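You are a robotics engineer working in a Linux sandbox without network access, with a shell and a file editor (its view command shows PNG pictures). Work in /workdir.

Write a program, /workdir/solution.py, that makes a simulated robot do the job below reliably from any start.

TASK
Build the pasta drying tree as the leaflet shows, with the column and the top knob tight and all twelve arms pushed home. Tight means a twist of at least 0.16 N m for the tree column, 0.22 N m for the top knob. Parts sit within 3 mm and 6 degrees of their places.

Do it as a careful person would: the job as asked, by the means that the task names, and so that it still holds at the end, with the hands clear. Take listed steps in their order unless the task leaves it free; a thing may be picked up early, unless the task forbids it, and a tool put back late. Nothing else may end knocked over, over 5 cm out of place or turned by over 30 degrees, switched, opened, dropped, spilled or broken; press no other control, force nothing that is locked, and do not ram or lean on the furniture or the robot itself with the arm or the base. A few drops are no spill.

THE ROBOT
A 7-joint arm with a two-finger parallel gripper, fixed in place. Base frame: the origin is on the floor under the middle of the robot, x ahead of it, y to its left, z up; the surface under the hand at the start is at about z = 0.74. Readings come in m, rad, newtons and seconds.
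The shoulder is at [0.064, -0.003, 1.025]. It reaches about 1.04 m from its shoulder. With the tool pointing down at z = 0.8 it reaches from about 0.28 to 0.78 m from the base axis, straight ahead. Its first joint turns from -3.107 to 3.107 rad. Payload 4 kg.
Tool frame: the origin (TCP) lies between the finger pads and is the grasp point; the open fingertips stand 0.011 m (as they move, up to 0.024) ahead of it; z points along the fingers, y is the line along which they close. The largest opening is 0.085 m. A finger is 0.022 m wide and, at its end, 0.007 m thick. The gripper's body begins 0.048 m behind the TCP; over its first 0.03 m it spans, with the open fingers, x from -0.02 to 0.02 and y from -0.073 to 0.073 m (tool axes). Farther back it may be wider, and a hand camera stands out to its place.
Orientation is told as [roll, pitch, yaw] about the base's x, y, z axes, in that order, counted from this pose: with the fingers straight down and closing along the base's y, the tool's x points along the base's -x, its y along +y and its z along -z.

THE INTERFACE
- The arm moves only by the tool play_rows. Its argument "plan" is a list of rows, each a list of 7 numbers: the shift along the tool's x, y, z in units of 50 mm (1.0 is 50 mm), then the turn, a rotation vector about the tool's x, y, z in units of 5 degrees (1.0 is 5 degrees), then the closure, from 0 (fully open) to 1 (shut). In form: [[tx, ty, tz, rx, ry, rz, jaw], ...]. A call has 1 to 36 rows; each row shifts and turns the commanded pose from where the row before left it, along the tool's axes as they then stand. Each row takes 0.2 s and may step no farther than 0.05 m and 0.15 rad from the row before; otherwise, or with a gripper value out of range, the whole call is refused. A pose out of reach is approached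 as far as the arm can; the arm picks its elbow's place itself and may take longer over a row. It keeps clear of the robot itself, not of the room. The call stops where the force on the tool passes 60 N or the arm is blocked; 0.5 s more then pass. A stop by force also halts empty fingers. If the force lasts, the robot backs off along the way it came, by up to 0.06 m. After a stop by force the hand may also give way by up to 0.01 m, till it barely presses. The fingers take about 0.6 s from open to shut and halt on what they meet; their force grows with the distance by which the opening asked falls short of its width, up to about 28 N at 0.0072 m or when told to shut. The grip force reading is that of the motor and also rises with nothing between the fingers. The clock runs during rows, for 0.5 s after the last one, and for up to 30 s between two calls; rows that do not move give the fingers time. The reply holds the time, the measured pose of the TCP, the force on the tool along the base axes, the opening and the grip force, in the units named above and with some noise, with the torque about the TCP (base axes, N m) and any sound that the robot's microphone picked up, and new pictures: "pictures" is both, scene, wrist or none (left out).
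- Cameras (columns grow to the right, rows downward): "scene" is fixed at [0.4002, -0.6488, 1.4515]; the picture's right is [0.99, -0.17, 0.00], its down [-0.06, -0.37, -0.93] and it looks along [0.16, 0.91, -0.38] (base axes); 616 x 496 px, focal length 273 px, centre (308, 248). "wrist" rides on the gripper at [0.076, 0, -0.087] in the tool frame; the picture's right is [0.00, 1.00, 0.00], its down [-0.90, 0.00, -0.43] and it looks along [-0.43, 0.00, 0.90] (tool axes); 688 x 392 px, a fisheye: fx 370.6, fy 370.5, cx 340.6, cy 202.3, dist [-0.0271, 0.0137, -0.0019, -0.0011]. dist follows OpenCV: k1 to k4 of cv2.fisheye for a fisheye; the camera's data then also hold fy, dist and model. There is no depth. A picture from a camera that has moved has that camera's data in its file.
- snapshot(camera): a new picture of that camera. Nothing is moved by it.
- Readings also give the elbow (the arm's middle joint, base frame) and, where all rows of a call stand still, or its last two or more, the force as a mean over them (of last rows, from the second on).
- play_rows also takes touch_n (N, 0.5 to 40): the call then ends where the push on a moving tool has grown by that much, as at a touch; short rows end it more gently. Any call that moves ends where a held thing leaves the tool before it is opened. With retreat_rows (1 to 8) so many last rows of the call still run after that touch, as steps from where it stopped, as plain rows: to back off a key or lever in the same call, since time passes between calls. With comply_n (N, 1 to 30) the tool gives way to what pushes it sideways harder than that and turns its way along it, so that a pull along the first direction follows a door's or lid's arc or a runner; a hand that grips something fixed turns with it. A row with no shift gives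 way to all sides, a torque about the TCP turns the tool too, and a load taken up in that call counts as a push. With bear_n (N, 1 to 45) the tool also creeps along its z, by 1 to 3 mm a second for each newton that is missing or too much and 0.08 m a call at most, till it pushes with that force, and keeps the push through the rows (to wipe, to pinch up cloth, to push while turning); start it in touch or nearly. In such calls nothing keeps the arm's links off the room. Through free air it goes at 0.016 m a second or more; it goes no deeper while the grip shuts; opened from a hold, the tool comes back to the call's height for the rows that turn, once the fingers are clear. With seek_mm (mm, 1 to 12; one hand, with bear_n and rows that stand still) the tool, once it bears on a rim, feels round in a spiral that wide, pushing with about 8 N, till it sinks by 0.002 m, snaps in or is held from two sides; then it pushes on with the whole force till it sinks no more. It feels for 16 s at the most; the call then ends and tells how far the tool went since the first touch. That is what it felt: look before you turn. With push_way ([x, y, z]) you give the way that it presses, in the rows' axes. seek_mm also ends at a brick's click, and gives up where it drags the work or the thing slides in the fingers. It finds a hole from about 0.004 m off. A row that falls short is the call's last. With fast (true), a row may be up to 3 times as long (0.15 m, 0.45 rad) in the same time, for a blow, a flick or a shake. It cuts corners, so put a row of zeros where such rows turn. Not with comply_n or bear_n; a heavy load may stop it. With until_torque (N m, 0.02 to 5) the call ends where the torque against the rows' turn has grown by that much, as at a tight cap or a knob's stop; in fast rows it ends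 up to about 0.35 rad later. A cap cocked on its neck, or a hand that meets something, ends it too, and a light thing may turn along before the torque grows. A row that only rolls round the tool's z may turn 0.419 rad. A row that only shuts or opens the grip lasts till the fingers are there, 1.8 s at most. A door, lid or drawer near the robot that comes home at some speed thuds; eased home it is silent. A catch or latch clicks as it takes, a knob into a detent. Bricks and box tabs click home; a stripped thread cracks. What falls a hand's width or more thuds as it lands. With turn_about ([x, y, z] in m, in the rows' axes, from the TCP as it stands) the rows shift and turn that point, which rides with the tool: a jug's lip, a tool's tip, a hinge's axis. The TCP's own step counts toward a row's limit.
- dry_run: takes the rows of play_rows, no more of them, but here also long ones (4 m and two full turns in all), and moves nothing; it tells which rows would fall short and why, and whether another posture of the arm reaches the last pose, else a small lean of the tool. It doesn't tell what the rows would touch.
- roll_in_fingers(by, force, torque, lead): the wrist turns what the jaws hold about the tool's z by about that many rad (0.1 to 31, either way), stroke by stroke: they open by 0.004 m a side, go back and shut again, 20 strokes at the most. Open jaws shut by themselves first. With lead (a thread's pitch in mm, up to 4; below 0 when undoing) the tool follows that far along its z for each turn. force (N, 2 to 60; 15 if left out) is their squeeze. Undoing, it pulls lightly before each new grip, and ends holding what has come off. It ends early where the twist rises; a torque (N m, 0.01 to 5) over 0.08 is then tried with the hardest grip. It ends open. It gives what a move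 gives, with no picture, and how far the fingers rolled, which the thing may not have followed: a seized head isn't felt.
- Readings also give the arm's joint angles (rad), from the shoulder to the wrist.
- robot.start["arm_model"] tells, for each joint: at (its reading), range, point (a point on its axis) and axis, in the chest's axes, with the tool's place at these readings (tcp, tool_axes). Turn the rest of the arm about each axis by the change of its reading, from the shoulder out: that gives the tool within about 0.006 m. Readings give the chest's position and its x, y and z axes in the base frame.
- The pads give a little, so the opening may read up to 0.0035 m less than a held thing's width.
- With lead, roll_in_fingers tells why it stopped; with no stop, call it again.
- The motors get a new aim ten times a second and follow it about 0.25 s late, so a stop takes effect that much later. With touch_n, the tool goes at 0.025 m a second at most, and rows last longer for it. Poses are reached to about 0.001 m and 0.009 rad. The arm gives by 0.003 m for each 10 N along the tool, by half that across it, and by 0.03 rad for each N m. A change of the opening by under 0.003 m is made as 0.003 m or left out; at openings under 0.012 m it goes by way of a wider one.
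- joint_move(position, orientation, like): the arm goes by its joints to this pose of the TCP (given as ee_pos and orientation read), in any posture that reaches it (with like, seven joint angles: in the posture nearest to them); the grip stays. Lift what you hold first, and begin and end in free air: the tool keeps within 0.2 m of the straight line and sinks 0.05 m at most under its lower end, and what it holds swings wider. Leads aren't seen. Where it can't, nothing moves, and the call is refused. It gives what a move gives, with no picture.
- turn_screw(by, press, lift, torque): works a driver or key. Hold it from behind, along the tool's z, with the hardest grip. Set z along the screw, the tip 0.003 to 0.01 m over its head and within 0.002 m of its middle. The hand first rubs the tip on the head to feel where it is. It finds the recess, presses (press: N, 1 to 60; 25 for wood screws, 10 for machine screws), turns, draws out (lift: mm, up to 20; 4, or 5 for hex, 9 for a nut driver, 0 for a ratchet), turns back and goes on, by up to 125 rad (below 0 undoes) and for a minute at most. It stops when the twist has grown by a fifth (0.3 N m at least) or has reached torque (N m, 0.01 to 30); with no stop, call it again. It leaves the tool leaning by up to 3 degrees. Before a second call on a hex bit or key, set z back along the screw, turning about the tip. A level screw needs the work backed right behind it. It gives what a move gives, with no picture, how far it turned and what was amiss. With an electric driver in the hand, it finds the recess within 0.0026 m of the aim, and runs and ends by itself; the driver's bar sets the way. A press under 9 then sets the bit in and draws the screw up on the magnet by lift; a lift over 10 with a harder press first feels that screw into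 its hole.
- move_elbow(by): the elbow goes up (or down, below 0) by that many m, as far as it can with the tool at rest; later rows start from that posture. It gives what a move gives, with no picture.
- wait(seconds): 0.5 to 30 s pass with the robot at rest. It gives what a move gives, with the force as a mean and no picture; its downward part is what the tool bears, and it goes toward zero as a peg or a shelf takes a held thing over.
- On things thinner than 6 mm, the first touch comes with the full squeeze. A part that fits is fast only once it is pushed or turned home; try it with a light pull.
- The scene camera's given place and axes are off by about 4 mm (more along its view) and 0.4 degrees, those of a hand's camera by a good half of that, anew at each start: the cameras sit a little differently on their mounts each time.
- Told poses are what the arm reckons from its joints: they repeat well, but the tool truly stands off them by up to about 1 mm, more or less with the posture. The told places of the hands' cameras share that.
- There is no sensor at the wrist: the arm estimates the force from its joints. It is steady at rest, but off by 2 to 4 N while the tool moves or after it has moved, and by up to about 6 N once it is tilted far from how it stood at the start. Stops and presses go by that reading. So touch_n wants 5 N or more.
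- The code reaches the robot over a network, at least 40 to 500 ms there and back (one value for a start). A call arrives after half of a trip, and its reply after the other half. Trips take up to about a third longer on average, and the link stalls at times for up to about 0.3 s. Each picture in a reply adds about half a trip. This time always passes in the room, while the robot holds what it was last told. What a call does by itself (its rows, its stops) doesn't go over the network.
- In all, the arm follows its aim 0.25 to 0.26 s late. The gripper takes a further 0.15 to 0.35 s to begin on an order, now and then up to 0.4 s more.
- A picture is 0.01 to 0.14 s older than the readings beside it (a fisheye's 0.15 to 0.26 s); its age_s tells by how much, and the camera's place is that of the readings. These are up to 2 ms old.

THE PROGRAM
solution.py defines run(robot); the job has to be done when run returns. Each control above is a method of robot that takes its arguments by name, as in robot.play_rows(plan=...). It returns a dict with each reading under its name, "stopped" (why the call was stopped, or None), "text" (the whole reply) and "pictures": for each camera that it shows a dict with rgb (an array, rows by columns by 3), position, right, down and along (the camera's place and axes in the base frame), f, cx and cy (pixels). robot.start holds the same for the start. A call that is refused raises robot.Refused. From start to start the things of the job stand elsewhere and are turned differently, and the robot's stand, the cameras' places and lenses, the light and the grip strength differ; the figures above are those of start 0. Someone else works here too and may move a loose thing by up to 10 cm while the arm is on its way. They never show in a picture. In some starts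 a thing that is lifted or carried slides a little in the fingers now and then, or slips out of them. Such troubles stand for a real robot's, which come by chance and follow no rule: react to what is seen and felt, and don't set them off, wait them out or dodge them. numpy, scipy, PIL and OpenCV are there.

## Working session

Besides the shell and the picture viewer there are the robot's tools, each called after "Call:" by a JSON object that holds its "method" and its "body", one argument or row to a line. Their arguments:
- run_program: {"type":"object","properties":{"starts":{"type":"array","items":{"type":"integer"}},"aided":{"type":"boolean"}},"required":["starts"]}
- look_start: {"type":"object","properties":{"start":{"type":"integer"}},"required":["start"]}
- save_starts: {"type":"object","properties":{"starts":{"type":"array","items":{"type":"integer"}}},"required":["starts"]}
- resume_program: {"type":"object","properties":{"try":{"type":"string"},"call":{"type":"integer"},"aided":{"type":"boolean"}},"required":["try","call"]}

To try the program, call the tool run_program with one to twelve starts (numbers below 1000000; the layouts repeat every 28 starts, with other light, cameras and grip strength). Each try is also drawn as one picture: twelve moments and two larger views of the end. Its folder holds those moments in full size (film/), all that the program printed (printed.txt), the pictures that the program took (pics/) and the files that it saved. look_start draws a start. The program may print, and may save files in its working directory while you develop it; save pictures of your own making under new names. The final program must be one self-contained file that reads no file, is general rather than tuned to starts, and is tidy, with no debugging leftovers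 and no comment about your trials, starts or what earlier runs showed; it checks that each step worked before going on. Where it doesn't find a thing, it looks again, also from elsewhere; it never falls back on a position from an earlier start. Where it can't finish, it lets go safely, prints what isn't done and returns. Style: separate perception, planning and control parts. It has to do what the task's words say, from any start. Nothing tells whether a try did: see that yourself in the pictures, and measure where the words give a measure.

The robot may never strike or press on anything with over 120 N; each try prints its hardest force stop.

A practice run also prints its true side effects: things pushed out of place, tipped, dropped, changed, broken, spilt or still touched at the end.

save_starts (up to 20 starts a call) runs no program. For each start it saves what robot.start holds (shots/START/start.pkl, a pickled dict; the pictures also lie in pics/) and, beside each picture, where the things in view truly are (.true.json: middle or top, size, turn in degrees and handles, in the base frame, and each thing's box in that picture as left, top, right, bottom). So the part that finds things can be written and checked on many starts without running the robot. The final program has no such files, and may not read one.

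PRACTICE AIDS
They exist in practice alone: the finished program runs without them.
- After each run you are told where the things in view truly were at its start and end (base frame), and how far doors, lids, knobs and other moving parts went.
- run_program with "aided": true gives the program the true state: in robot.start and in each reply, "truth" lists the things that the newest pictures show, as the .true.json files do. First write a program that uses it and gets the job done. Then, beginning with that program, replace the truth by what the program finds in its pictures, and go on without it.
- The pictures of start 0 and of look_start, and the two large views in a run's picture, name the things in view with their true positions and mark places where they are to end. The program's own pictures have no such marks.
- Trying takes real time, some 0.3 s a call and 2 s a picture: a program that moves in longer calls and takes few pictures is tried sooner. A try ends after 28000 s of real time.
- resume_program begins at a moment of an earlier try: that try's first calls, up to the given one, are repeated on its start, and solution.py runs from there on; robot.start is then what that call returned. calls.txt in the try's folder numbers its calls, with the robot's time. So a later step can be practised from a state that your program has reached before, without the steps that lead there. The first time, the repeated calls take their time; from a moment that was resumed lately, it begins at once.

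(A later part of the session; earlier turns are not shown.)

```bash
cd /workdir; cat src/00*.py src/10*.py src/20*.py
```

```text
"""Builds the pasta drying tree of the leaflet.

Order of the leaflet: column on the marble base; three times a hub and a spacer, each hub
turned 30 degrees further anticlockwise; the top knob; four arms per hub, from the bottom up.

Parts of this file: dimensions, geometry, perception, planning, control, the job.
All lengths are in metres, angles in radians, and places in the robot's base frame.
"""
import contextlib
import copy
import functools
import itertools
from dataclasses import dataclass, field, replace

import cv2
import numpy as np
from scipy import ndimage
from scipy.spatial.transform import Rotation

# ======================================================================================
# Dimensions
# ======================================================================================


@dataclass(frozen=True)
class Kind:
    """A kind of part. All are round about their own z axis, which starts at their foot."""
    name: str
    colour: str
    profile: tuple          # (height, radius) along the outline of the coloured portion
    blocks: tuple           # (from, to, radius) of the cylinders that enclose the whole part
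    grip_width: float = 0.0
    reversible: bool = False
    slope: float = 0.0      # how its axis rises when it lies on its side

    @property
    def length(self):
        return self.blocks[-1][1]

    @property
    def radius(self):
        return max(block[2] for block in self.blocks)


BASE = Kind("base", "white", ((0.021, 0.085), (0.024, 0.082)), ((0, 0.024, 0.085), (0.024, 0.038, 0.005)))
COLUMN = Kind("column", "wood",
              ((0, 0.026), (0.008, 0.026), (0.022, 0.015), (0.108, 0.015), (0.116, 0.02), (0.12, 0.02)),
              ((0, 0.02, 0.026), (0.02, 0.11, 0.015), (0.11, 0.12, 0.02), (0.12, 0.28, 0.004)), 0.030, False, -0.06)
ROD = Kind("rod", "usable", ((0, 0.004), (0.16, 0.004)), ((0, 0.16, 0.004),), 0.008)
HUB = Kind("hub", "brown", ((0, 0.028), (0.028, 0.028)), ((0, 0.028, 0.028),), 0.056, True)
SPACER = Kind("spacer", "wood", ((0, 0.014), (0.02, 0.014)), ((0, 0.02, 0.014),), 0.028, True)
KNOB = Kind("knob", "green",
            ((0, 0.012), (0.008, 0.012), (0.012, 0.0154), (0.018, 0.0175), (0.024, 0.0175), (0.030, 0.0154),
             (0.035, 0.011), (0.039, 0.003)), ((0, 0.039, 0.018),), 0.034, False, 0.29)
ARM = Kind("arm", "wood", ((0, 0.0045), (0.0015, 0.006), (0.1585, 0.006), (0.16, 0.0045)),
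           ((0, 0.16, 0.006),), 0.012, True)

KIT = {COLUMN: 1, HUB: 3, SPACER: 3, KNOB: 1, ARM: 12}

TABLE_Z = 0.74
BASE_HEIGHT, SHOULDER_HEIGHT = 0.024, 0.12
HOLE_RADIUS, HOLE_BOTTOM = 0.0066, 0.0095
KNOB_CENTRE, THREAD_PITCH = 0.021, 0.00125
FREE_DROP = 0.0085          # how far the column and the knob go over their screws before the threads meet
HUB_STAGGER, ARM_DROOP = np.radians(30), np.radians(3.5)
COLUMN_TORQUE, KNOB_TORQUE = 0.16, 0.22
RACK_LENGTH, RACK_WIDTH, RACK_HEIGHT, RACK_FLOOR, RAIL_OFFSET = 0.26, 0.12, 0.022, 0.006, 0.052
LEAFLET_WIDTH, LEAFLET_HEIGHT, LEAFLET_LEAN = 0.42, 0.30, 0.33

MAX_OPENING, PAD_WIDTH, SET_DOWN_GAP = 0.0853, 0.022, 0.005
CAMERA_PLACE = np.array([0.076, 0.0, -0.087])
CAMERA_REACH = np.radians(52.5)     # how far off the tool's z the hand camera sees, past the fingers

UP = np.array([0.0, 0.0, 1.0])
TOOL_DOWN = np.diag([-1.0, 1.0, -1.0])
FELL_SHORT = "it fell short"


class Trouble(Exception):
    """A step did not work; the message says what was seen or felt."""


class NoWay(Trouble):
    """A pose cannot be reached."""


class Lost(Trouble):
    """A thing is not where it was last seen."""


class BadGrip(Trouble):
    """The part in the hand cannot be fitted as it is held."""


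# ======================================================================================
# Geometry
# ======================================================================================

def unit(v):
    v = np.asarray(v, float)
    return v / np.maximum(np.linalg.norm(v, axis=-1, keepdims=True), 1e-12)


def dot(a, b):
    return np.sum(a * b, axis=-1)


def ramp(x, low, high):
    """0 up to low and 1 from high on; high may be the smaller one."""
    return np.clip((x - low) / (high - low), 0, 1)


def wrap(angle, period=2 * np.pi):
    return (np.asarray(angle) + period / 2) % period - period / 2


def heading(angle):
    """Level unit vector(s) at this angle from the x axis."""
    angle = np.asarray(angle, float)
    return np.stack([np.cos(angle), np.sin(angle), np.zeros_like(angle)], -1)


def bearing(v):
    return np.arctan2(v[..., 1], v[..., 0])


def at_height(point, z):
    return np.array([point[0], point[1], z], float)


def level_distance(a, b):
    return np.hypot(a[..., 0] - b[..., 0], a[..., 1] - b[..., 1])


def about(axis, angle):
    """Rotation matrix, or stack of them, about the coordinate axis 0, 1 or 2."""
    angle = np.asarray(angle, float)
    i, j = (axis + 1) % 3, (axis + 2) % 3
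    m = np.zeros(angle.shape + (3, 3))
    m[..., axis, axis] = 1.0
    m[..., i, i] = m[..., j, j] = np.cos(angle)
    m[..., j, i] = np.sin(angle)
    m[..., i, j] = -np.sin(angle)
    return m


def turn_matrix(rotvec):
    return Rotation.from_rotvec(rotvec).as_matrix()


def turn_vector(matrix):
    return Rotation.from_matrix(matrix).as_rotvec()


def axes_along(direction):
    """Axes whose z is this direction and whose y is level."""
    return about(2, bearing(direction)) @ about(1, np.arccos(np.clip(unit(direction)[2], -1, 1)))


def tool_axes(camera_side, lean=0.0):
    """Axes of the downward tool with the hand camera towards the bearing camera_side.

    A positive lean moves the wrist to the camera's side.
    """
    return about(2, camera_side) @ about(1, lean) @ about(0, np.pi)


@dataclass
class Pose:
    """A place and axes (columns); both may be stacks."""
    p: np.ndarray
    R: np.ndarray

    def __matmul__(self, other):
        return Pose(self.p + (self.R @ other.p[..., None])[..., 0], self.R @ other.R)

    def __getitem__(self, index):
        return Pose(self.p[index], self.R[index])

    def inverse(self):
        back = np.swapaxes(self.R, -1, -2)
        return Pose(-(back @ self.p[..., None])[..., 0], back)

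    @property
    def axis(self):
        return self.R[..., 2]

    def world(self, local):
        return self.p + np.asarray(local) @ self.R.T

    def local(self, point):
        return (np.asarray(point) - self.p) @ self.R

    def shifted(self, by):
        return Pose(self.p + by, self.R)

    def advanced(self, distance):
        """Shifted along its own z."""
        return self.shifted(distance * self.axis)

    def turned(self, centre, rotvec):
        m = turn_matrix(rotvec)
        return Pose(centre + m @ (self.p - centre), m @ self.R)

    def towards(self, other, fraction):
        step = turn_vector(other.R @ self.R.T)
        return Pose(self.p + fraction * (other.p - self.p), turn_matrix(fraction * step) @ self.R)

    def gap(self, other):
        return (float(np.linalg.norm(other.p - self.p)),
                float(np.linalg.norm(turn_vector(other.R @ self.R.T))))


def upright(place, yaw=0.0):
    return Pose(np.asarray(place, float), about(2, yaw))


def spin(angle):
    """The pure turn(s) about z."""
    return Pose(np.zeros(np.shape(angle) + (3,)), about(2, angle))


def stack(poses):
    return Pose(np.array([s.p for s in poses]), np.array([s.R for s in poses]))


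def holding(local, point, R):
    """The pose with axes R that brings its point local to point."""
    return Pose(np.asarray(point) - R @ np.asarray(local), R)


def cylinder_distance(local, low, high, radius):
    radial = np.hypot(local[..., 0], local[..., 1]) - radius
    axial = np.abs(local[..., 2] - (low + high) / 2) - (high - low) / 2
    return np.hypot(np.maximum(radial, 0), np.maximum(axial, 0)) + np.minimum(np.maximum(radial, axial), 0)


@dataclass(eq=False)
class Part:
    """A part with the pose of its foot; support is the share of its outline that was seen."""
    kind: Kind
    pose: Pose
    support: float = 0.0

    @property
    def middle(self):
        return self.pose.advanced(self.kind.length / 2).p

    @property
    def standing(self):
        return self.pose.axis[2] > 0.9

    @property
    def plumb(self):
        return self.pose.axis[2] > 0.9999

    def reversed(self):
        return self.pose @ Pose(self.kind.length * UP, about(0, np.pi))

    def distance(self, pts):
        local = self.pose.local(pts)
        return np.min([cylinder_distance(local, *block) for block in self.kind.blocks], axis=0)

    def hulls(self):
        """Sets of points whose convex hulls enclose the part."""
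        round_ = heading(np.linspace(0, 2 * np.pi, 12, endpoint=False))
        return [self.pose.world(np.vstack([(radius + 0.003) * round_ + z * UP for z in np.linspace(low, high, 4)]))
                for low, high, radius in self.kind.blocks]

    def spheres(self):
        """Rows of (x, y, z, radius) that enclose the part."""
        rows = []
        for low, high, radius in self.kind.blocks:
            inset = min(radius, high - low) / 2
            heights = np.linspace(low + inset, high - inset, int((high - low) / max(radius, 0.008) / 1.5) + 1)
            rows += [(*self.pose.advanced(z).p, radius) for z in heights]
        return np.array(rows)


def lying(kind, ground, yaw):
    """A part on its side, with the middle of its coloured portion over this point of the ground."""
    heights, radii = np.array(kind.profile).T
    centre = heights[-1] / 2
    rise = np.max(radii * np.cos(kind.slope) - (heights - centre) * np.sin(kind.slope))
    return Part(kind, holding(centre * UP, ground + rise * UP, axes_along(heading(yaw) + np.tan(kind.slope) * UP)))


def stacked(parts):
    """One part with the outline of these parts, which stand one on the other."""
    foot = parts[0].pose.p
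    profile = [(z + part.pose.p[2] - foot[2], radius) for part in parts for z, radius in part.kind.profile]
    profile = tuple((z + 1e-5 * i, radius) for i, (z, radius) in enumerate(profile))
    return Part(Kind("tree", "timber", profile, ((0, profile[-1][0], HUB.radius),)), upright(foot))


def stack_height(level):
    """The height of the foot of a hub; for level 3 that of the knob."""
    return TABLE_Z + BASE_HEIGHT + SHOULDER_HEIGHT + level * (HUB.length + SPACER.length)


def hole_poses(hub_pose):
    """The poses of level arms that are fully in the four holes of a hub."""
    ways = heading(bearing(hub_pose.R[:, 0]) + np.arange(4) * np.pi / 2)
    return [Pose(hub_pose.advanced(HUB.length / 2).p + HOLE_BOTTOM * way, axes_along(way)) for way in ways]


def hanging(hole, swing=0.0):
    """An arm in the hole with this pose; it droops in its socket, and may be swung aside."""
    mouth = hole.advanced(HUB.radius - HOLE_BOTTOM).p
    return Part(ARM, hole.turned(mouth, ARM_DROOP * np.cross(UP, hole.axis) + swing * UP))


@dataclass(eq=False)
class Box:
    pose: Pose
    half: np.ndarray

    def distance(self, pts):
        d = np.abs(self.pose.local(pts)) - self.half
        return np.linalg.norm(np.maximum(d, 0), axis=-1) + np.minimum(d.max(-1), 0)

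    def hulls(self):
        return [self.pose.world(self.half * list(itertools.product(np.linspace(-1, 1, 5), repeat=3)))]

    def covers(self, pts, margin=0.0):
        """Whether the points lie over or under this upright box, widened by the margin."""
        return np.all(np.abs(self.pose.local(pts)[..., :2]) < self.half[:2] + margin, axis=-1)


@dataclass(eq=False)
class Wall:
    """Everything behind a plane."""
    point: np.ndarray
    normal: np.ndarray

    def distance(self, pts):
        return (pts - self.point) @ self.normal


def fingertip_reach(opening):
    """How far the fingertips stand ahead of the TCP; the fingers swing on 57.5 mm links."""
    return float(np.sqrt(0.0575 ** 2 - (opening / 2 - 0.0057) ** 2)) - 0.033


# ======================================================================================
# Perception: pictures and colours
# ======================================================================================

def tints(rgb):
    """Yellowness and redness as logarithms of channel ratios, and the brightness."""
    logs = np.log(rgb + 4.0)
    return logs[..., 1] - logs[..., 2], logs[..., 0] - logs[..., 1], rgb.mean(-1)


class HandCamera:
    """What holds for all pictures of the hand camera: its mounting error and its colour cast."""

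    def __init__(self):
        self.mount = upright(np.zeros(3))
        self.table_tint = None

    def learn_tint(self, pictures):
        """Takes the colour of the table, the bluest large thing in view, as the reference."""
        pixels = np.vstack([cv2.blur(p["rgb"], (3, 3))[::3, ::3].reshape(-1, 3) for p in pictures])
        yellow, red, light = tints(pixels[pixels.max(1) < 250].astype(np.float32))
        warmth = np.where(light > 85, yellow + red, np.nan)
        table = warmth < np.nanpercentile(warmth, 12) + 0.09
        self.table_tint = float(np.median(yellow[table])), float(np.median(red[table]))


class View:
    """A picture of the hand camera, with the maps of its colours."""

    def __init__(self, camera, picture, opening):
        self.camera, self.picture = camera, picture
        self.told = Pose(np.array(picture["position"], float),
                         np.array([picture[name] for name in ("right", "down", "along")], float).T)
        self.focal = picture["f"]
        self.rgb = cv2.GaussianBlur(picture["rgb"].astype(np.float32), (0, 0), 0.6)
        self.maps = self.classify()
        self.maps["usable"] = self.beside_fingers(opening)

    @property
    def pose(self):
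        return self.told @ self.camera.mount

    def classify(self):
        yellow, red, light = tints(self.rgb)
        yellow, red = yellow - self.camera.table_tint[0], red - self.camera.table_tint[1]
        warm, green, shade = yellow + red, (yellow - red) / 2, ramp(light, 75, 45)
        wood = ramp(yellow, 0.2, 0.3) * ramp(red, 0.52, 0.46) * ramp(red, 0.0, 0.08) * ramp(light, 40, 60)
        brown = ramp(red + 0.2 * shade, 0.38, 0.48) * ramp(yellow + 0.1 * shade, 0.18, 0.28) * ramp(light, 190, 160)
        return {
            "table": ramp(warm, 0.17, 0.11) * ramp(green, 0.055, 0.035) * ramp(light, 50, 70),
            "white": ramp(warm, 0.10, 0.16) * ramp(yellow, 0.30, 0.22) * ramp(light, 120, 160),
            "wood": wood,
            "lit wood": wood * light,
            "brown": brown,
            "timber": np.maximum(wood, brown),
            "green": ramp(red, -0.05, -0.13) * ramp(yellow, 0.08, 0.16),
            "light": light,
            "rgb": self.rgb,
            "look": np.dstack([yellow, red, 0.35 * np.log(light + 20)]),
        }

    def beside_fingers(self, opening):
        """1 for the pixels that the fingers and their links do not hide."""
        mask = np.ones(self.rgb.shape[:2], np.float32)
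        tip, inner = fingertip_reach(opening), opening / 2
        axes = about(1, -0.445) @ about(2, np.pi / 2)
        camera = Pose(CAMERA_PLACE, axes) @ self.camera.mount
        pad = (0.012, (-0.0015, 0.009), (0.001, -0.04))
< truncated lines 413-491 >
...s[..., 0], probes[..., 1]) < np.interp(probes[..., 2], heights, radii)), 1)


@dataclass
class Edges:
    """Outline points of a part in one view, and how many pixels further out an edge was found."""
    view: View
    points: np.ndarray
    outward: np.ndarray
    offset: np.ndarray
    strength: np.ndarray

    @property
    def pixel_size(self):
        return np.linalg.norm(self.points - self.view.pose.p, axis=1) / self.view.focal

    @property
    def hits(self):
        """For each point, how well it lies on an edge."""
        return self.strength * ramp(np.abs(self.offset) - 0.0004 / self.pixel_size, 1.6, 0.9)


def find_edges(part, view, window):
    """Looks for the part's edge within window of where its outline should be; None if out of view."""
    eye = view.pose.p
    points, outward = silhouette(part.kind, part.pose.local(eye))
    points, outward = part.pose.world(points), outward @ part.pose.R.T
    shown = view.shows(points) if len(points) else []
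    if np.sum(shown) < 8:
        return None
    points, outward = points[shown], outward[shown]
    size = np.linalg.norm(points - eye, axis=1) / view.focal
    reach = max(2.5, window / np.median(size))
    steps = np.arange(-np.ceil(reach) - 3, np.ceil(reach) + 3.1, 0.5)
    pixels = view.project(points[:, None] + steps[:, None] * (size[:, None] * outward)[:, None])
    look, rgb, own, usable = (view.read(name, pixels) for name in ("look", "rgb", part.kind.colour, "usable"))
    change, slope = (np.linalg.norm(values[:, 7:-3] - values[:, 3:-7], axis=-1) for values in (look, rgb))
    inside = np.maximum(own[:, :-10], own[:, 2:-8])
    response = change * inside * (1 - 0.5 * own[:, 10:]) * (usable[:, :-10] * usable[:, 10:] > 0.99)
    steps = steps[5:-5]
    best = np.clip(np.argmax(response * np.exp(-0.6 * (steps / reach) ** 2), 1), 1, len(steps) - 2)
    rows, near = np.arange(len(points))[:, None], np.clip(best[:, None] + np.arange(-4, 5), 0, len(steps) - 1)
    peak = slope[rows, near]
    peak = np.maximum(peak - 0.6 * peak.max(1, keepdims=True), 1e-9)
    offset = dot(peak, steps[near]) / peak.sum(1)
    return Edges(view, points, outward, offset, ramp(response[rows[:, 0], best], 0.015, 0.06))


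def support(part, views):
    """The share of the outline that lies on edges; for an arm, of each of its stretches as well."""
    found = [edges for view in views if (edges := find_edges(part, view, 0)) is not None]
    if not found:
        return 0.0
    hits = np.concatenate([edges.hits for edges in found])
    if part.kind is not ARM:
        return float(hits.mean())
    stretch = np.digitize(part.pose.local(np.vstack([e.points for e in found]))[:, 2], (0.002, 0.03, 0.13, 0.158))
    means = [hits[stretch == i].mean() for i, least in enumerate((6, 16, 16, 16, 6)) if np.sum(stretch == i) >= least]
    return float(min(hits.mean(), 0.25 + min(means, default=0.0)))


def freedom(shifts=(), turns=()):
    """The ways in which a fit may move a thing: columns of (shift, turn), each one deviation long."""
    return np.array([[*s, 0, 0, 0] for s in shifts] + [[0, 0, 0, *t] for t in turns], float).reshape(-1, 6).T


def sliding(deviation):
    return freedom(deviation * np.eye(3)[:2])


def floating(part, shift, tilt):
    return freedom(np.diag(np.broadcast_to(shift, 3)), np.broadcast_to(tilt, 2)[:, None] * part.pose.R.T[:2])


class OutlineFit:
    """Moves parts, and on request the camera's mount, until their outlines lie on edges."""

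    MOUNT_FREEDOM = freedom(np.diag((0.002, 0.002, 0.006)), 0.004 * np.eye(3))
    EDGE_NOISE, INDEPENDENT_POINTS = 0.5, 12

    def __init__(self, parts, freedoms, views, calibrate=False):
        self.parts, self.views, self.camera = parts, views, views[0].camera
        self.freedoms = list(freedoms) + [self.MOUNT_FREEDOM if calibrate else freedom()]
        ends = np.cumsum([0] + [f.shape[1] for f in self.freedoms])
        self.slots = [slice(a, b) for a, b in zip(ends, ends[1:])]
        self.moved = np.zeros(ends[-1] + len(parts))
        self.swell = ends[-1]

    def run(self, window):
        for scale in (1, 0.7, 0.4, 0.2, 0, 0):
            found = [(i, edges) for i, part in enumerate(self.parts) for view in self.views
                     if (edges := find_edges(part, view, scale * window)) is not None]
            if not found:
                break
            self.apply(self.solve(found, scale * window))
        for part in self.parts:
            part.support = support(part, self.views)

    def solve(self, found, window):
        """The robust least-squares step, in deviations, towards the edges."""
        rows, offsets, weights, spreads = [], [], [], []
        for i, edges in found:
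            eye, count = edges.view.pose, len(edges.points)
            slope = edges.outward / edges.pixel_size[:, None]
            row = np.zeros((count, len(self.moved)))
            row[:, self.slots[i]] = np.c_[slope, np.cross(edges.points - self.parts[i].middle, slope)] @ self.freedoms[i]
            row[:, self.slots[-1]] = -np.c_[slope @ eye.R, np.cross(edges.points - eye.p, slope) @ eye.R] @ self.freedoms[-1]
            row[:, self.swell + i] = self.EDGE_NOISE
            rows.append(row)
            offsets.append(edges.offset - self.EDGE_NOISE * self.moved[self.swell + i])
            weights.append(edges.strength * min(1, self.INDEPENDENT_POINTS / count) / self.EDGE_NOISE ** 2)
            spreads.append(np.maximum(0.8, 0.4 * window / edges.pixel_size))
        rows, offsets, weights, spreads = map(np.concatenate, (rows, offsets, weights, spreads))
        step = np.zeros(len(self.moved))
        for slack in (3, 2, 1, 1, 1):
            weighted = rows.T * (weights / (1 + ((offsets - rows @ step) / (slack * spreads)) ** 2) ** 2)
            step = np.linalg.solve(weighted @ rows + np.eye(len(step)), weighted @ offsets - self.moved)
        return step

    def apply(self, step):
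        self.moved += step
        twists = [f @ step[slot] for f, slot in zip(self.freedoms, self.slots)]
        for part, twist in zip(self.parts, twists):
            part.pose = part.pose.turned(part.middle, twist[3:]).shifted(twist[:3])
        self.camera.mount = self.camera.mount @ Pose(twists[-1][:3], turn_matrix(twists[-1][3:]))


def fitted(part, ways, views, window):
    """A copy of the part, fitted to the views."""
    part = replace(part)
    OutlineFit([part], [ways], views).run(window)
    return part


def anywhere(deviation):
    return freedom(np.diag((deviation, deviation, 0.5 * deviation)))


def sighted(part, views, least, trust=0.9):
    """The level shift of an upright part that the views show, or None if none shows it near its place.

    A view from the side is only believed across its line of sight.
    """
    weights, pulls = [], []
    for view in views:
        found = fitted(part, anywhere(0.003), [view], 0.006)
        shift, sight = found.pose.p - part.pose.p, unit(part.middle - view.pose.p)
        trace("   sighted", part.kind.name, found.support, np.array([shift @ unit(np.cross(UP, sight)), shift @ sight, shift[2]]) * 1e3)
        if found.support >= least and np.linalg.norm(shift) < 0.008:
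            across = unit(np.cross(UP, sight))
            onward = np.cross(across, UP)
            weights.append(np.outer(across, across) + sight[2] ** 8 * np.outer(onward, onward))
            pulls.append(weights[-1] @ (shift - sight * shift[2] / min(sight[2], -0.5)))
    return np.linalg.solve(sum(weights) + (1 / trust - 1) * np.eye(3), sum(pulls)) if weights else None


def hinged(part, hinge, shifts, turns):
    """The freedom of a part to shift, and to turn about a point."""
    turns = np.array(turns)
    return np.c_[freedom(shifts), np.c_[np.cross(turns, part.middle - hinge), turns].T]


def best_fit(guesses, ways, views, window, good):
    """The fit of the first guess, unless that is not good and the fit of another one is clearly better."""
    best = None
    for guess in guesses:
        found = fitted(guess, ways(guess), views, window)
        if best is None or found.support > best.support + 0.1:
            best = found
        if best.support >= good:
            break
    return best


def lengthwise_shift(arm, views, reach=0.08, step=0.002):
    """How far to slide an arm along itself onto the stretch that has its colour and its side edges."""
    marks = np.arange(-reach, ARM.length + reach, step)
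    bar = Part(replace(ARM, profile=((marks[0], ARM.radius), (marks[-1], ARM.radius))), arm.pose)
    core, evidence = arm.pose.world(np.outer(marks, UP)), np.zeros(len(marks))
    for view in views:
        evidence -= 2 * view.shows(core) * (1 - view.read("wood", view.project(core[None]))[0])
        if edges := find_edges(bar, view, 0):
            np.add.at(evidence, np.argmin(np.abs(arm.pose.local(edges.points)[:, 2:] - marks), 1), edges.hits - 0.3)
    totals = np.convolve(evidence, np.ones(round(ARM.length / step)), "valid")
    shifts = marks[:len(totals)]
    return shifts[np.argmax(totals - 60 * np.abs(shifts))]


def fitted_lengthwise(part, ways, views):
    """A fitted copy of the part; an arm whose sides fit but not its ends is tried further along as well."""
    first = fitted(part, ways(part), views, 0.006)
    if part.kind is ARM and 0.24 < first.support < 0.7 and abs(shift := lengthwise_shift(first, views)) > 0.004:
        second = fitted(replace(first, pose=first.pose.advanced(shift)), ways(first), views, 0.005)
        return second if second.support > first.support - 0.15 else first
    return first


def seen_in_hand(part, tool, view):
    """A held part as the view shows it: it may sit aside with the pads, and slide or tip between them."""
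    side, across, forward = tool.R.T
    pads = tool.advanced(0.018).p
    if part.kind is ARM:
        shifts = [0.001 * across, 0.002 * part.pose.axis, 0.0008 * np.cross(across, part.pose.axis)]
        turns = [0.02 * across, 0.005 * np.cross(across, part.pose.axis)]
        slips = itertools.product(np.outer((0, -0.006, 0.006), part.pose.axis), (0, -0.06, 0.06, -0.14, 0.14, -0.25, 0.25))
    else:
        shifts, turns = [0.001 * across, 0.002 * side, 0.002 * forward], [0.01 * across]
        slips = itertools.product(np.outer((0, -0.007, -0.014), part.pose.axis), (0, -0.12, 0.12))
    guesses = [replace(part, pose=part.pose.turned(pads, tip * across).shifted(slide)) for slide, tip in slips]
    found = best_fit(guesses, lambda guess: hinged(guess, pads, shifts, turns), [view], 0.005,
                     0.7 if part.kind is ARM else 0.4)
    if part.kind is not ARM:
        sight = unit(part.pose.advanced(0.012).p - view.pose.p)
        found.pose = found.pose.shifted(-sight * np.clip((found.pose.p - part.pose.p) @ sight, -0.002, 0.002))
    return found


def seen_in_hole(hole, views):
    """The arm that hangs in a hole, given by the pose of a level arm that is fully in; it may stand out."""
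    way, mouth = hole.axis, hole.advanced(HUB.radius - HOLE_BOTTOM).p
    side = np.cross(UP, way)
    guesses = [hanging(hole.advanced(out), swing) for out in (0, 0.006, 0.012) for swing in (0, -0.05, 0.05)]
    shifts, turns = [0.003 * way, 0.001 * side, 0.0007 * UP], [0.03 * UP, 0.012 * side]
    return best_fit(guesses, lambda guess: hinged(guess, mouth, shifts, turns), views, 0.005, 0.6)


def laid_down(arm, views):
    """The arm laid level on one of the usual rests, if that fits the views about as well as its own pose."""
    rests = TABLE_Z + np.array([ARM.radius, ARM.radius + RACK_FLOOR, RACK_HEIGHT])
    ends = np.maximum([arm.pose.p[2], arm.reversed().p[2]], rests[0])
    rest = rests[np.argmin(np.abs(rests - ends.mean()))]
    if np.abs(ends - rest).max() < 0.004:
        pose = holding(ARM.length / 2 * UP, at_height(arm.middle, rest), axes_along(at_height(arm.pose.axis, 0)))
        level = fitted(Part(ARM, pose), freedom(0.003 * np.eye(3)[:2], [0.03 * UP]), views, 0.003)
        if level.support > arm.support - 0.15:
            return level
    one, other = at_height(arm.pose.p, ends[0]), at_height(arm.reversed().p, ends[1])
    return replace(arm, pose=Pose(one, axes_along(other - one)))


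def seen_lying(part, views):
    """A lying part as the views show it."""
    found = fitted_lengthwise(part, lambda guess: floating(guess, (0.005, 0.005, 0.003), 0.04), views)
    return laid_down(found, views) if part.kind is ARM else found


def hole_contrast(hub, view, angles, rise=0.0, width=0.3):
    """How much darker it is just inside than just outside the rims of holes at these angles round a hub.

    Also returns how well the view shows each of these places.
    """
    around, rings = np.linspace(0, 2 * np.pi, 24, endpoint=False), []
    for radius in HOLE_RADIUS * np.array([1 - width, 1 + width]):
        side = HUB.radius * heading(angles[:, None] + np.arcsin(radius * np.cos(around) / HUB.radius))
        pixels = view.project(hub.pose.world(side + (HUB.length / 2 + rise + radius * np.sin(around))[:, None] * UP))
        rings.append((np.log(view.read("light", pixels) + 6), view.read("usable", pixels) > 0.99))
    shown = rings[0][1] & rings[1][1]
    contrast = (np.clip(rings[1][0] - rings[0][0], -0.6, 0.6) * shown).sum(1) / (shown.sum(1) + 1e-9)
    facing = dot(heading(angles), unit(hub.pose.local(view.pose.p) - HUB.radius * heading(angles)))
    return contrast, ramp(facing, 0.15, 0.8) * ramp(shown.mean(1), 0.6, 1.0)


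def summit(score):
    """Weights that pick out the top of a score."""
    return np.maximum(score - 0.8 * score.max(), 1e-12)


def hole_yaw(hub, views):
    """The turn about the hub's axis that brings its x onto a side hole, and the holes' contrast."""
    angles = np.radians(np.arange(0, 360, 0.5))
    total, weight = np.zeros(len(angles)), np.zeros(len(angles))
    for view in views:
        seen_there = fitted(hub, anywhere(0.0015), [view], 0.003)
        contrast, seen = hole_contrast(seen_there, view, angles, width=0.15)
        total, weight = total + seen * contrast, weight + seen
    contrast = total.reshape(4, -1).sum(0) / (weight.reshape(4, -1).sum(0) + 0.2)
    return float(np.angle(summit(contrast) @ np.exp(4j * angles[:len(contrast)])) / 4), float(contrast.max())


def hole_offset(hub, way, view):
    """By what turn round the hub and what rise the hole that faces this way is off its place, or None."""
    turns, rises = np.radians(np.arange(-12, 12.1, 0.5)), np.arange(-0.004, 0.0041, 0.0004)
    angles = bearing(way @ hub.pose.R) + turns
    contrast, seen = np.array([hole_contrast(hub, view, angles, rise, 0.12) for rise in rises]).transpose(1, 0, 2)
    best = np.unravel_index(np.argmax(contrast * (seen > 0)), contrast.shape)
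    trace("   hole", contrast[best], seen[best], np.degrees(turns[best[1]]), rises[best[0]] * 1e3)
    if contrast[best] < 0.2 or seen[best] < 0.4:
        return None
    weights = summit(contrast * (seen > 0))
    return np.average(turns, weights=weights.sum(0)), np.average(rises, weights=weights.sum(1))
```

```bash
cd /workdir; sed -n 62,152p src/20*.py
```

```text
    def beside_fingers(self, opening):
        """1 for the pixels that the fingers and their links do not hide."""
        mask = np.ones(self.rgb.shape[:2], np.float32)
        tip, inner = fingertip_reach(opening), opening / 2
        axes = about(1, -0.445) @ about(2, np.pi / 2)
        camera = Pose(CAMERA_PLACE, axes) @ self.camera.mount
        pad = (0.012, (-0.0015, 0.009), (0.001, -0.04))
        back = (0.012, (0.0, 0.015), (-0.017, -0.04))
        joint = (0.02, (0.001, 0.017), (-0.037, -0.06))
        link = (0.02, (0.001, 0.033), (-0.047, -0.06))
        knuckle = (0.02, (0.001, 0.05), (-0.057, -0.066))
        for side, (depth, across, along) in itertools.product((-1, 1), (pad, back, joint, link, knuckle)):
            corners = np.array(list(itertools.product((-depth, 0, depth), across, along))) + (0, inner, tip)
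            pixels = self.pixels(camera.local(corners * (1, side, 1)))
            cv2.fillConvexPoly(mask, cv2.convexHull(np.round(pixels).astype(np.int32)), 0.0)
        mask[[0, -1]] = mask[:, [0, -1]] = 0
        return mask

    def without(self, shapes):
        """This view with the pixels that the shapes take up marked as unusable."""
        other, mask = copy.copy(self), self.maps["usable"].copy()
        for points in itertools.chain(*(shape.hulls() for shape in shapes)):
            cv2.fillConvexPoly(mask, cv2.convexHull(np.round(self.project(points)).astype(np.int32)), 0.0)
        other.maps = {**self.maps, "usable": mask}
        return other

    def pixels(self, local):
        """Where points in the camera's axes show in the fisheye picture."""
        p = self.picture
        off = np.maximum(np.hypot(local[..., 0], local[..., 1]), 1e-9)
        angle = np.minimum(np.arctan2(off, local[..., 2]), 1.4)
        scale = angle * np.polyval([*p["dist"][::-1], 1.0], angle ** 2) / off
        return np.stack([p["cx"] + p["f"] * scale * local[..., 0], p["cy"] + p["fy"] * scale * local[..., 1]], -1)

    def project(self, pts):
        return self.pixels(self.pose.local(pts)).astype(np.float32)

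    def read(self, name, pixels):
        """A map's values at a two-dimensional array of pixels; 0 outside the picture."""
        return cv2.remap(self.maps[name], pixels, None, cv2.INTER_LINEAR)

    def shows(self, pts):
        return self.read("usable", self.project(np.reshape(pts, (1, -1, 3))))[0] > 0.99


# ======================================================================================
# Perception: fitting the outlines of parts
# ======================================================================================

def silhouette(kind, eye):
    """Points on the outline of a part seen from eye, and the outward directions; in its frame."""
    profile = np.array([(kind.profile[0][0], 0), *kind.profile, (kind.profile[-1][0], 0)])
    steps = np.diff(profile, axis=0)
    faces = unit(np.c_[steps[:, 0], -steps[:, 1]])
    round_ = heading(np.linspace(0, 2 * np.pi, max(28, int(kind.radius / 0.0007)), endpoint=False))
    points, outward = [], []
    for (height, radius), before, after in zip(profile[1:-1], faces, faces[1:]):
        rim = radius * round_ + height * UP
        one, two = (face[0] * round_ + face[1] * UP for face in (before, after))
        across = unit(np.cross(np.cross(UP, round_), eye - rim))
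        on_edge = dot(one, eye - rim) * dot(two, eye - rim) < 0
        points.append(rim[on_edge])
        outward.append((across * np.sign(dot(across, one + two))[:, None])[on_edge])
    for start, step, (out, up) in zip(profile[1:-2], steps[1:-1], faces[1:-1]):
        count = int(np.hypot(*step) / max(0.002, kind.length / 70))
        height, radius = (start + np.outer((np.arange(count) + 0.5) / max(count, 1), step)).T
        cosine = (radius - up / out * (eye[2] - height)) / max(np.hypot(eye[0], eye[1]), 1e-6)
        real = np.abs(cosine) < 1
        for side in (-1, 1):
            radial = heading(bearing(eye) + side * np.arccos(cosine[real]))
            points.append(radius[real, None] * radial + height[real, None] * UP)
            outward.append(out * radial + up * UP)
    points, outward = np.vstack(points), np.vstack(outward)
    free = ~ray_meets(kind, eye, points + 0.0007 * outward)
    return points[free], outward[free]


def ray_meets(kind, eye, through):
    """Whether the rays from eye through these points meet the part; in its frame."""
    heights, radii = np.array(kind.profile).T
    ray = through - eye
    nearest = -(ray[:, :2] @ eye[:2]) / np.maximum(dot(ray[:, :2], ray[:, :2]), 1e-12)
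    rise = np.where(np.abs(ray[:, 2:]) < 1e-9, 1e-9, ray[:, 2:])
    probes = eye + np.c_[nearest, (heights - eye[2]) / rise][..., None] * ray[:, None]
    within = np.abs(probes[..., 2] - (heights[0] + heights[-1]) / 2) <= np.ptp(heights) / 2 + 1e-6
    return np.any(within & (np.hypot(probes[..., 0], probes[..., 1]) < np.interp(probes[..., 2], heights, radii)), 1)


@dataclass
class Edges:
    """Outline points of a part in one view, and how many pixels further out an edge was found."""
```

```bash
cd /workdir; cat src/30*.py
```

```text
# ======================================================================================
# Perception: finding things on the table
# ======================================================================================

class TopView:
    """The colour maps of several views, laid on level grids over an upright box."""

    def __init__(self, views, area, cell):
        self.views, self.area, self.cell = views, area, cell
        xs, ys = (np.arange(-half, half, cell) for half in area.half[:2])
        self.places = area.pose.world(np.stack([*np.meshgrid(xs, ys), np.zeros((len(ys), len(xs)))], -1))
        self.lookups = {}

    def lookup(self, z):
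        """For each view: its pixel for each cell, whether it shows it, and from how far aside."""
        if z not in self.lookups:
            pts = np.dstack([self.places[..., :2], np.full(self.places.shape[:2], z)])
            self.lookups[z] = []
            for view in self.views:
                pixels, eye = view.project(pts), view.pose.p
                shown = view.read("usable", pixels) > 0.99
                self.lookups[z].append((pixels, shown, (level_distance(pts, eye) / (eye[2] - z)).astype(np.float32)))
        return self.lookups[z]

    def layer(self, name, z, spread=0.3):
        """A map at height z; a small spread prefers the views that look straight down."""
        total, weight = 0.0, 1e-9
        for view, (pixels, shown, aside) in zip(self.views, self.lookup(z)):
            share = shown * (aside < 1.8) / (1 + (aside / spread) ** 4)
            total, weight = total + share * view.read(name, pixels), weight + share
        return (total / weight).astype(np.float32)

    def cells(self, length):
        return max(1, int(round(length / self.cell)))

    def ring_mean(self, layer, inner, outer):
        steps = np.arange(-self.cells(outer), self.cells(outer) + 1) * self.cell
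        radius = np.hypot(*np.meshgrid(steps, steps))
        kernel = ((radius >= inner) & (radius <= outer)).astype(np.float32)
        return cv2.filter2D(layer, -1, kernel / kernel.sum())

    def box_mean(self, layer, length, width, along=0.0, across=0.0):
        """Means over boxes whose length runs along the rows, so far off each cell."""
        mean = cv2.blur(layer, (self.cells(length) | 1, self.cells(width) | 1))
        return np.roll(mean, (-round(across / self.cell), -round(along / self.cell)), (0, 1))

    def best_turn(self, layer, measure, turns):
        """For each cell the best score of measure over the turns, and the bearing of that turn."""
        size = layer.shape[::-1]
        best, best_turn = np.full(layer.shape, -9, np.float32), np.zeros(layer.shape)
        for turn in turns:
            canvas = np.abs(about(2, turn)[:2, :2]) @ size + self.cells(0.06)
            warp = cv2.getRotationMatrix2D((size[0] / 2, size[1] / 2), np.degrees(turn), 1)
            warp[:, 2] += (canvas - size) / 2
            score = measure(cv2.warpAffine(layer, warp, tuple(canvas.astype(int))))
            score = cv2.warpAffine(score, warp, size, flags=cv2.INTER_LINEAR | cv2.WARP_INVERSE_MAP)
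            best_turn[score > best] = turn
            best = np.maximum(best, score)
        return best, best_turn + bearing(self.area.pose.R[:, 0])

    def rectangles(self, layer, length, width, step):
        """For each cell how well a rectangle round it is filled and its rim is empty, and its bearing."""
        def filled(turned):
            sides = sum(self.box_mean(turned, length, 0.015, across=s * (width / 2 + 0.008)) for s in (-1, 1))
            ends = sum(self.box_mean(turned, 0.015, width, along=s * (length / 2 + 0.008)) for s in (-1, 1))
            return self.box_mean(turned, length, width) - 0.08 * (sides + ends)

        return self.best_turn(layer, filled, np.radians(np.arange(0, 180, step)))

    def peaks(self, score, least, apart):
        """Cells of the local maxima, best first."""
        top = (score >= least) & (score == ndimage.maximum_filter(score, self.cells(2 * apart) | 1))
        chosen = []
        for cell in sorted(zip(*np.nonzero(top)), key=lambda c: -score[c]):
            if all(level_distance(self.places[cell], self.places[other]) > apart for other in chosen):
                chosen.append(cell)
        return chosen


def table_points(views, shoulder):
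    """The places round the robot at which the views show bare table."""
    top = TopView(views, Box(upright(at_height(shoulder, TABLE_Z)), np.array([1.2, 1.2, 0])), 0.006)
    bare = ndimage.binary_opening(top.layer("table", TABLE_Z) > 0.5, iterations=2)
    return top.places[bare]


def find_table(views, shoulder):
    """The table top as a flat box whose x points away from the robot."""
    pts = table_points(views, shoulder) - at_height(shoulder, TABLE_Z)
    if len(pts) < 3000:
        raise Trouble("the table was not found")
    bins = np.arange(-1.5, 1.5, 0.006)

    def counts(angle):
        return ndimage.gaussian_filter1d(np.histogram(pts @ heading(angle), bins)[0].astype(float), 1)

    angles = bearing(pts.mean(0)) + np.radians(np.arange(-45, 45, 0.5))
    yaw = max(angles, key=lambda angle: np.diff(counts(angle)).max())
    spans = [bins[:-1][c > 0.25 * c.max()][[0, -1]] + (0, 0.006) for c in (counts(yaw), counts(yaw + np.pi / 2))]
    frame = upright(at_height(shoulder, TABLE_Z), yaw)
    return Box(upright(frame.world([*np.mean(spans, 1), 0]), yaw), np.array([*np.ptp(spans, axis=1) / 2, 0]))


def find_leaflet(views, table):
    """The leaning board as a thin box whose x points away from its printed face, or None."""
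    top = TopView(views, table, 0.004)

    def bottom_edge(white):
        behind = top.box_mean(white, 0.02, LEAFLET_WIDTH - 0.02, along=0.012)
        before = top.box_mean(white, 0.012, LEAFLET_WIDTH - 0.02, along=-0.008)
        beside = sum(top.box_mean(white, 0.012, 0.03, 0.008, side * (LEAFLET_WIDTH / 2 + 0.02)) for side in (-1, 1))
        return behind - before - 0.1 * beside

    score, yaw = top.best_turn(top.layer("white", TABLE_Z + 0.003), bottom_edge, np.radians(np.arange(-60, 61, 1.5)))
    for cell in top.peaks(score, 0.4, 0.2):
        foot = Pose(top.places[cell], about(2, yaw[cell]) @ about(1, LEAFLET_LEAN))
        half = np.array([0.004, LEAFLET_WIDTH / 2 + 0.01, LEAFLET_HEIGHT / 2 + 0.005])
        return Box(foot @ upright((0.002, 0, LEAFLET_HEIGHT / 2)), half)
    return None


def find_racks(views, table):
    """The footprints of the racks as flat boxes whose x runs along the rails."""
    top = TopView(views, table, 0.003)
    score, yaw = top.rectangles(top.layer("wood", TABLE_Z + 0.012), RACK_LENGTH, RACK_WIDTH, 1.5)
    return [Box(upright(top.places[cell], yaw[cell]), np.array([RACK_LENGTH / 2, RACK_WIDTH / 2, 0]))
            for cell in top.peaks(score, 0.65, 0.14)]


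class Finder:
    """Finds the parts that stand or lie on the table in some views."""

    def __init__(self, views, scene):
        self.views, self.scene = [view.without(scene.screens()) for view in views], scene
        self.top = TopView(self.views, Box(scene.table.pose, scene.table.half + 0.04), 0.002)
        self.on_table = scene.table.covers(self.top.places)
        self.off_racks = np.ones_like(self.on_table)
        for rack in scene.racks:
            self.off_racks &= ~rack.covers(self.top.places, 0.005)

    def near_views(self, point):
        """The few views that show the point from nearest by."""
        showing = [view for view in self.views if view.shows(point)[0]]
        return sorted(showing, key=lambda view: np.linalg.norm(view.pose.p - point))[:3]

    def confirmed(self, guesses, ways, least):
        """The guesses that fit edges."""
        parts = [fitted_lengthwise(guess, ways, views) for guess in guesses if (views := self.near_views(guess.middle))]
        return self.distinct([part for part in parts if part.support >= least])

    @staticmethod
    def distinct(parts):
        """The parts, best first, without those that lie over or under a better one."""
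        kept = []
        for part in sorted(parts, key=lambda p: -p.support):
            core = part.pose.world(np.outer(np.linspace(0.1, 0.9, 7) * part.kind.profile[-1][0], UP))
            gaps = [np.sort(k.distance(np.c_[core[:, :2], np.full(7, k.middle[2])]))[2] for k in kept]
            if min(gaps, default=1) > 0.001:
                kept.append(part)
        return kept

    def standing(self, kind, least=0.6):
        top = self.top
        if kind is COLUMN:
            wood = np.mean([top.layer("wood", TABLE_Z + z, 1.5) for z in (0.01, 0.06, 0.11)], 0)
            score = top.ring_mean(wood, 0, 0.012) * self.off_racks - 0.3 * top.ring_mean(wood, 0.035, 0.05)
        else:
            layer = top.layer(kind.colour, TABLE_Z + 0.7 * kind.profile[-1][0])
            score = top.ring_mean(layer, 0.006, 0.9 * kind.radius) - top.ring_mean(layer, kind.radius + 0.005, kind.radius + 0.011)
        cells = top.peaks(score * self.on_table, 0.45, kind.radius)[:8]
        guesses = [Part(kind, upright(at_height(top.places[cell], TABLE_Z))) for cell in cells]
        return self.confirmed(guesses, lambda _: sliding(0.006), least)

    def strays(self, kind):
        """Parts that have fallen: they may lie on their side, lean on something, or stand on a rack or the base."""
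        top, width = self.top, 2 * np.median([radius for _, radius in kind.profile])
        score, yaw = top.rectangles(top.layer(kind.colour, TABLE_Z + width / 2), kind.profile[-1][0], width, 6)
        cells = top.peaks(score * self.on_table * (self.off_racks | (kind.colour != "wood")), 0.45, width)[:5]
        raised, tipped = [], []
        for cell in cells:
            ground = self.scene.ground(top.places[cell])
            raised += [Part(kind, upright(ground))]
            tipped += [lying(kind, ground, yaw[cell] + k * np.pi / 4) for k in range(4 if kind.reversible else 8)]
        tipped = self.confirmed(raised + tipped, lambda part: floating(part, (0.006, 0.006, 0.003), 0.12), 0.55)
        return (self.confirmed(raised, lambda _: sliding(0.006), 0.6)
                + [replace(part, support=part.support - 0.07) for part in tipped])

    def all_of(self, kind, wanted):
        if kind is ARM:
            return self.arms()
        parts = self.standing(kind)
        sure = sum(part.support > (0.8 if kind.colour == "wood" else 0.95) for part in parts)
        return parts if sure >= wanted else self.distinct(parts + self.strays(kind))

    def arms(self):
        top, guesses = self.top, []

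        def bar(lit):
            centre = top.box_mean(lit, 0.006, 0.006)
            flanks = np.maximum(np.roll(lit, top.cells(0.008), 0), np.roll(lit, -top.cells(0.008), 0))
            ridge = ramp((centre - top.box_mean(flanks, 0.006, 0.002)) / (centre + 30), 0.0, 0.14).astype(np.float32)
            beyond = sum(top.box_mean(ridge, 0.01, 0.002, along=s * (ARM.length / 2 + 0.008)) for s in (-1, 1))
            return top.box_mean(ridge, ARM.length - 0.004, 0.002) - 0.08 * beyond

        for height, where in ((ARM.radius, self.on_table), (RACK_HEIGHT, ~self.off_racks)):
            score, yaw = top.best_turn(top.layer("lit wood", TABLE_Z + height), bar, np.radians(np.arange(0, 180, 3)))
            for cell in top.peaks(score * where, 0.45, 0.009)[:40]:
                guesses += self.resting(top.places[cell], yaw[cell])
        arms = self.confirmed([arm for arm in guesses if not self.is_rail(arm)],
                              lambda arm: floating(arm, (0.006, 0.006, 0.003), 0.04), 0.4)
        return [laid_down(arm, self.near_views(arm.middle) or self.views) for arm in arms
                if not self.is_rail(arm) and arm.middle[2] > TABLE_Z and self.scene.table.covers(arm.middle, -0.012)]

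    def resting(self, middle, yaw):
        """Guesses of how an arm seen at this place rests: on the table, on a rack, or across its edge."""
        ends = middle + np.outer((-1, 1), ARM.length / 2 * heading(yaw))
        spots = np.linspace(*ends, 9)
        raised = np.any([rack.covers(spots, 0.008) for rack in self.scene.racks] + [self.scene.on_base(spots)], 0)
        low, plate, high = ARM.radius, ARM.radius + RACK_FLOOR, RACK_HEIGHT
        heights = [(low, low)]
        if raised[:4].any() and raised[5:].any():
            heights = [(high, high), (plate, plate), (plate, high + 0.006), (high + 0.006, plate)]
        elif raised.any():
            heights += [(low, h)[::1 if raised[5:].any() else -1] for h in (plate, high + 0.004, high + 0.016)]
        pairs = [ends * (1, 1, 0) + np.outer(TABLE_Z + np.array(pair), UP) for pair in heights]
        return [Part(ARM, Pose(one, axes_along(other - one))) for one, other in pairs]

    def is_rail(self, arm):
        for rack in self.scene.racks:
            ends = rack.pose.local([arm.pose.p, arm.reversed().p])
            if np.all(np.abs(np.abs(ends[:, 1]) - RAIL_OFFSET) < 0.01) and ends[0, 1] * ends[1, 1] > 0 \
                    and abs(ends[:, 0].mean()) < RACK_LENGTH / 2 + 0.02:
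                return True
        return False


@dataclass
class Scene:
    """All that is known about the room: the fixed things, the tree so far and the loose parts."""
    shoulder: np.ndarray
    table: Box = None
    leaflet: Box = None
    racks: list = field(default_factory=list)
    base: Part = None
    mounted: list = field(default_factory=list)     # support stays 0 until a part has been seen on the tree
    loose: list = field(default_factory=list)
    misses: list = field(default_factory=list)      # where a part was seen but could not be picked up

    def trust(self, part):
        return part.support - 0.25 * sum(np.linalg.norm(miss - part.middle) < 0.012 for miss in self.misses)

    def of_kind(self, kind):
        return [part for part in self.loose if part.kind is kind]

    def built(self, *kinds):
        return [part for part in self.mounted if part.kind in kinds]

    def arms_of(self, hub):
        return [arm for arm in self.built(ARM) if abs(arm.pose.p[2] - hub.middle[2]) < HUB.length / 2]

    def free_holes(self, hub):
        arms = self.arms_of(hub)
        return [hole for hole in hole_poses(hub.pose) if all(arm.pose.axis @ hole.axis < 0.7 for arm in arms)]

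    def protrusion(self, arm):
        """How much further out a mounted arm ends than one that is home."""
        return level_distance(arm.reversed().p, self.base.pose.p) - HOLE_BOTTOM - ARM.length

    def on_base(self, pts):
        return level_distance(pts, self.base.pose.p) < BASE.radius if self.base else np.zeros(len(pts), bool)

    def ground(self, point):
        """The point under this one on which a part would rest."""
        on_rack = any(rack.covers(point) for rack in self.racks)
        return at_height(point, TABLE_Z + (BASE_HEIGHT if self.on_base(point[None])[0] else RACK_FLOOR * on_rack))

    def on_axis(self, z):
        return at_height(self.base.pose.p, z)

    def move_tree(self, shift=(0.0, 0.0), turn=0.0):
        centre = self.base.pose.p
        for part in [self.base] + self.mounted:
            part.pose = part.pose.turned(centre, turn * UP).shifted(at_height(shift, 0))

    def screens(self):
        """The tall things, which hide the table behind them; but not the leaflet's foot, where a part may lie."""
        return self.mounted + ([replace(self.leaflet, pose=self.leaflet.pose.advanced(0.025))] if self.leaflet else [])

    def near_edge(self):
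        """The drop at the table's edge on the robot's side, as an obstacle for parts."""
        return Wall(self.table.pose.world(-self.table.half * (1, 0, 0)), self.table.pose.R[:, 0])

    def grounds(self):
        """What parts lie on; fingers may come very near to it."""
        floors = [Box(rack.pose, rack.half + RACK_FLOOR * UP) for rack in self.racks]
        return [Wall(TABLE_Z * UP, UP)] + floors

    def fixtures(self):
        """The robot's body, the leaflet, and the walls that may stand past the table's ends and far edge."""
        pose, half = self.table.pose, self.table.half
        walls = [Wall(pose.world(half * way), -pose.R @ way) for way in np.array([(1, 0, 0), (0, 1, 0), (0, -1, 0)])]
        robot = Box(upright(at_height(self.shoulder, TABLE_Z)), np.array([0.05, 0.05, 0.34]))
        return walls + [robot] + ([self.leaflet] if self.leaflet else [])

    def uprights(self, *without):
        """All obstacles but the grounds and the parts named."""
        rails = [Box(rack.pose @ upright((0, side * RAIL_OFFSET, 0)), np.array([RACK_LENGTH / 2, 0.007, RACK_HEIGHT]))
                 for rack in self.racks for side in (-1, 1)]
        parts = [part for part in [self.base] + self.mounted + self.loose if part and part not in without]
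        return self.fixtures() + rails + parts

    def obstacles(self, *without):
        return self.grounds() + self.uprights(*without)
```

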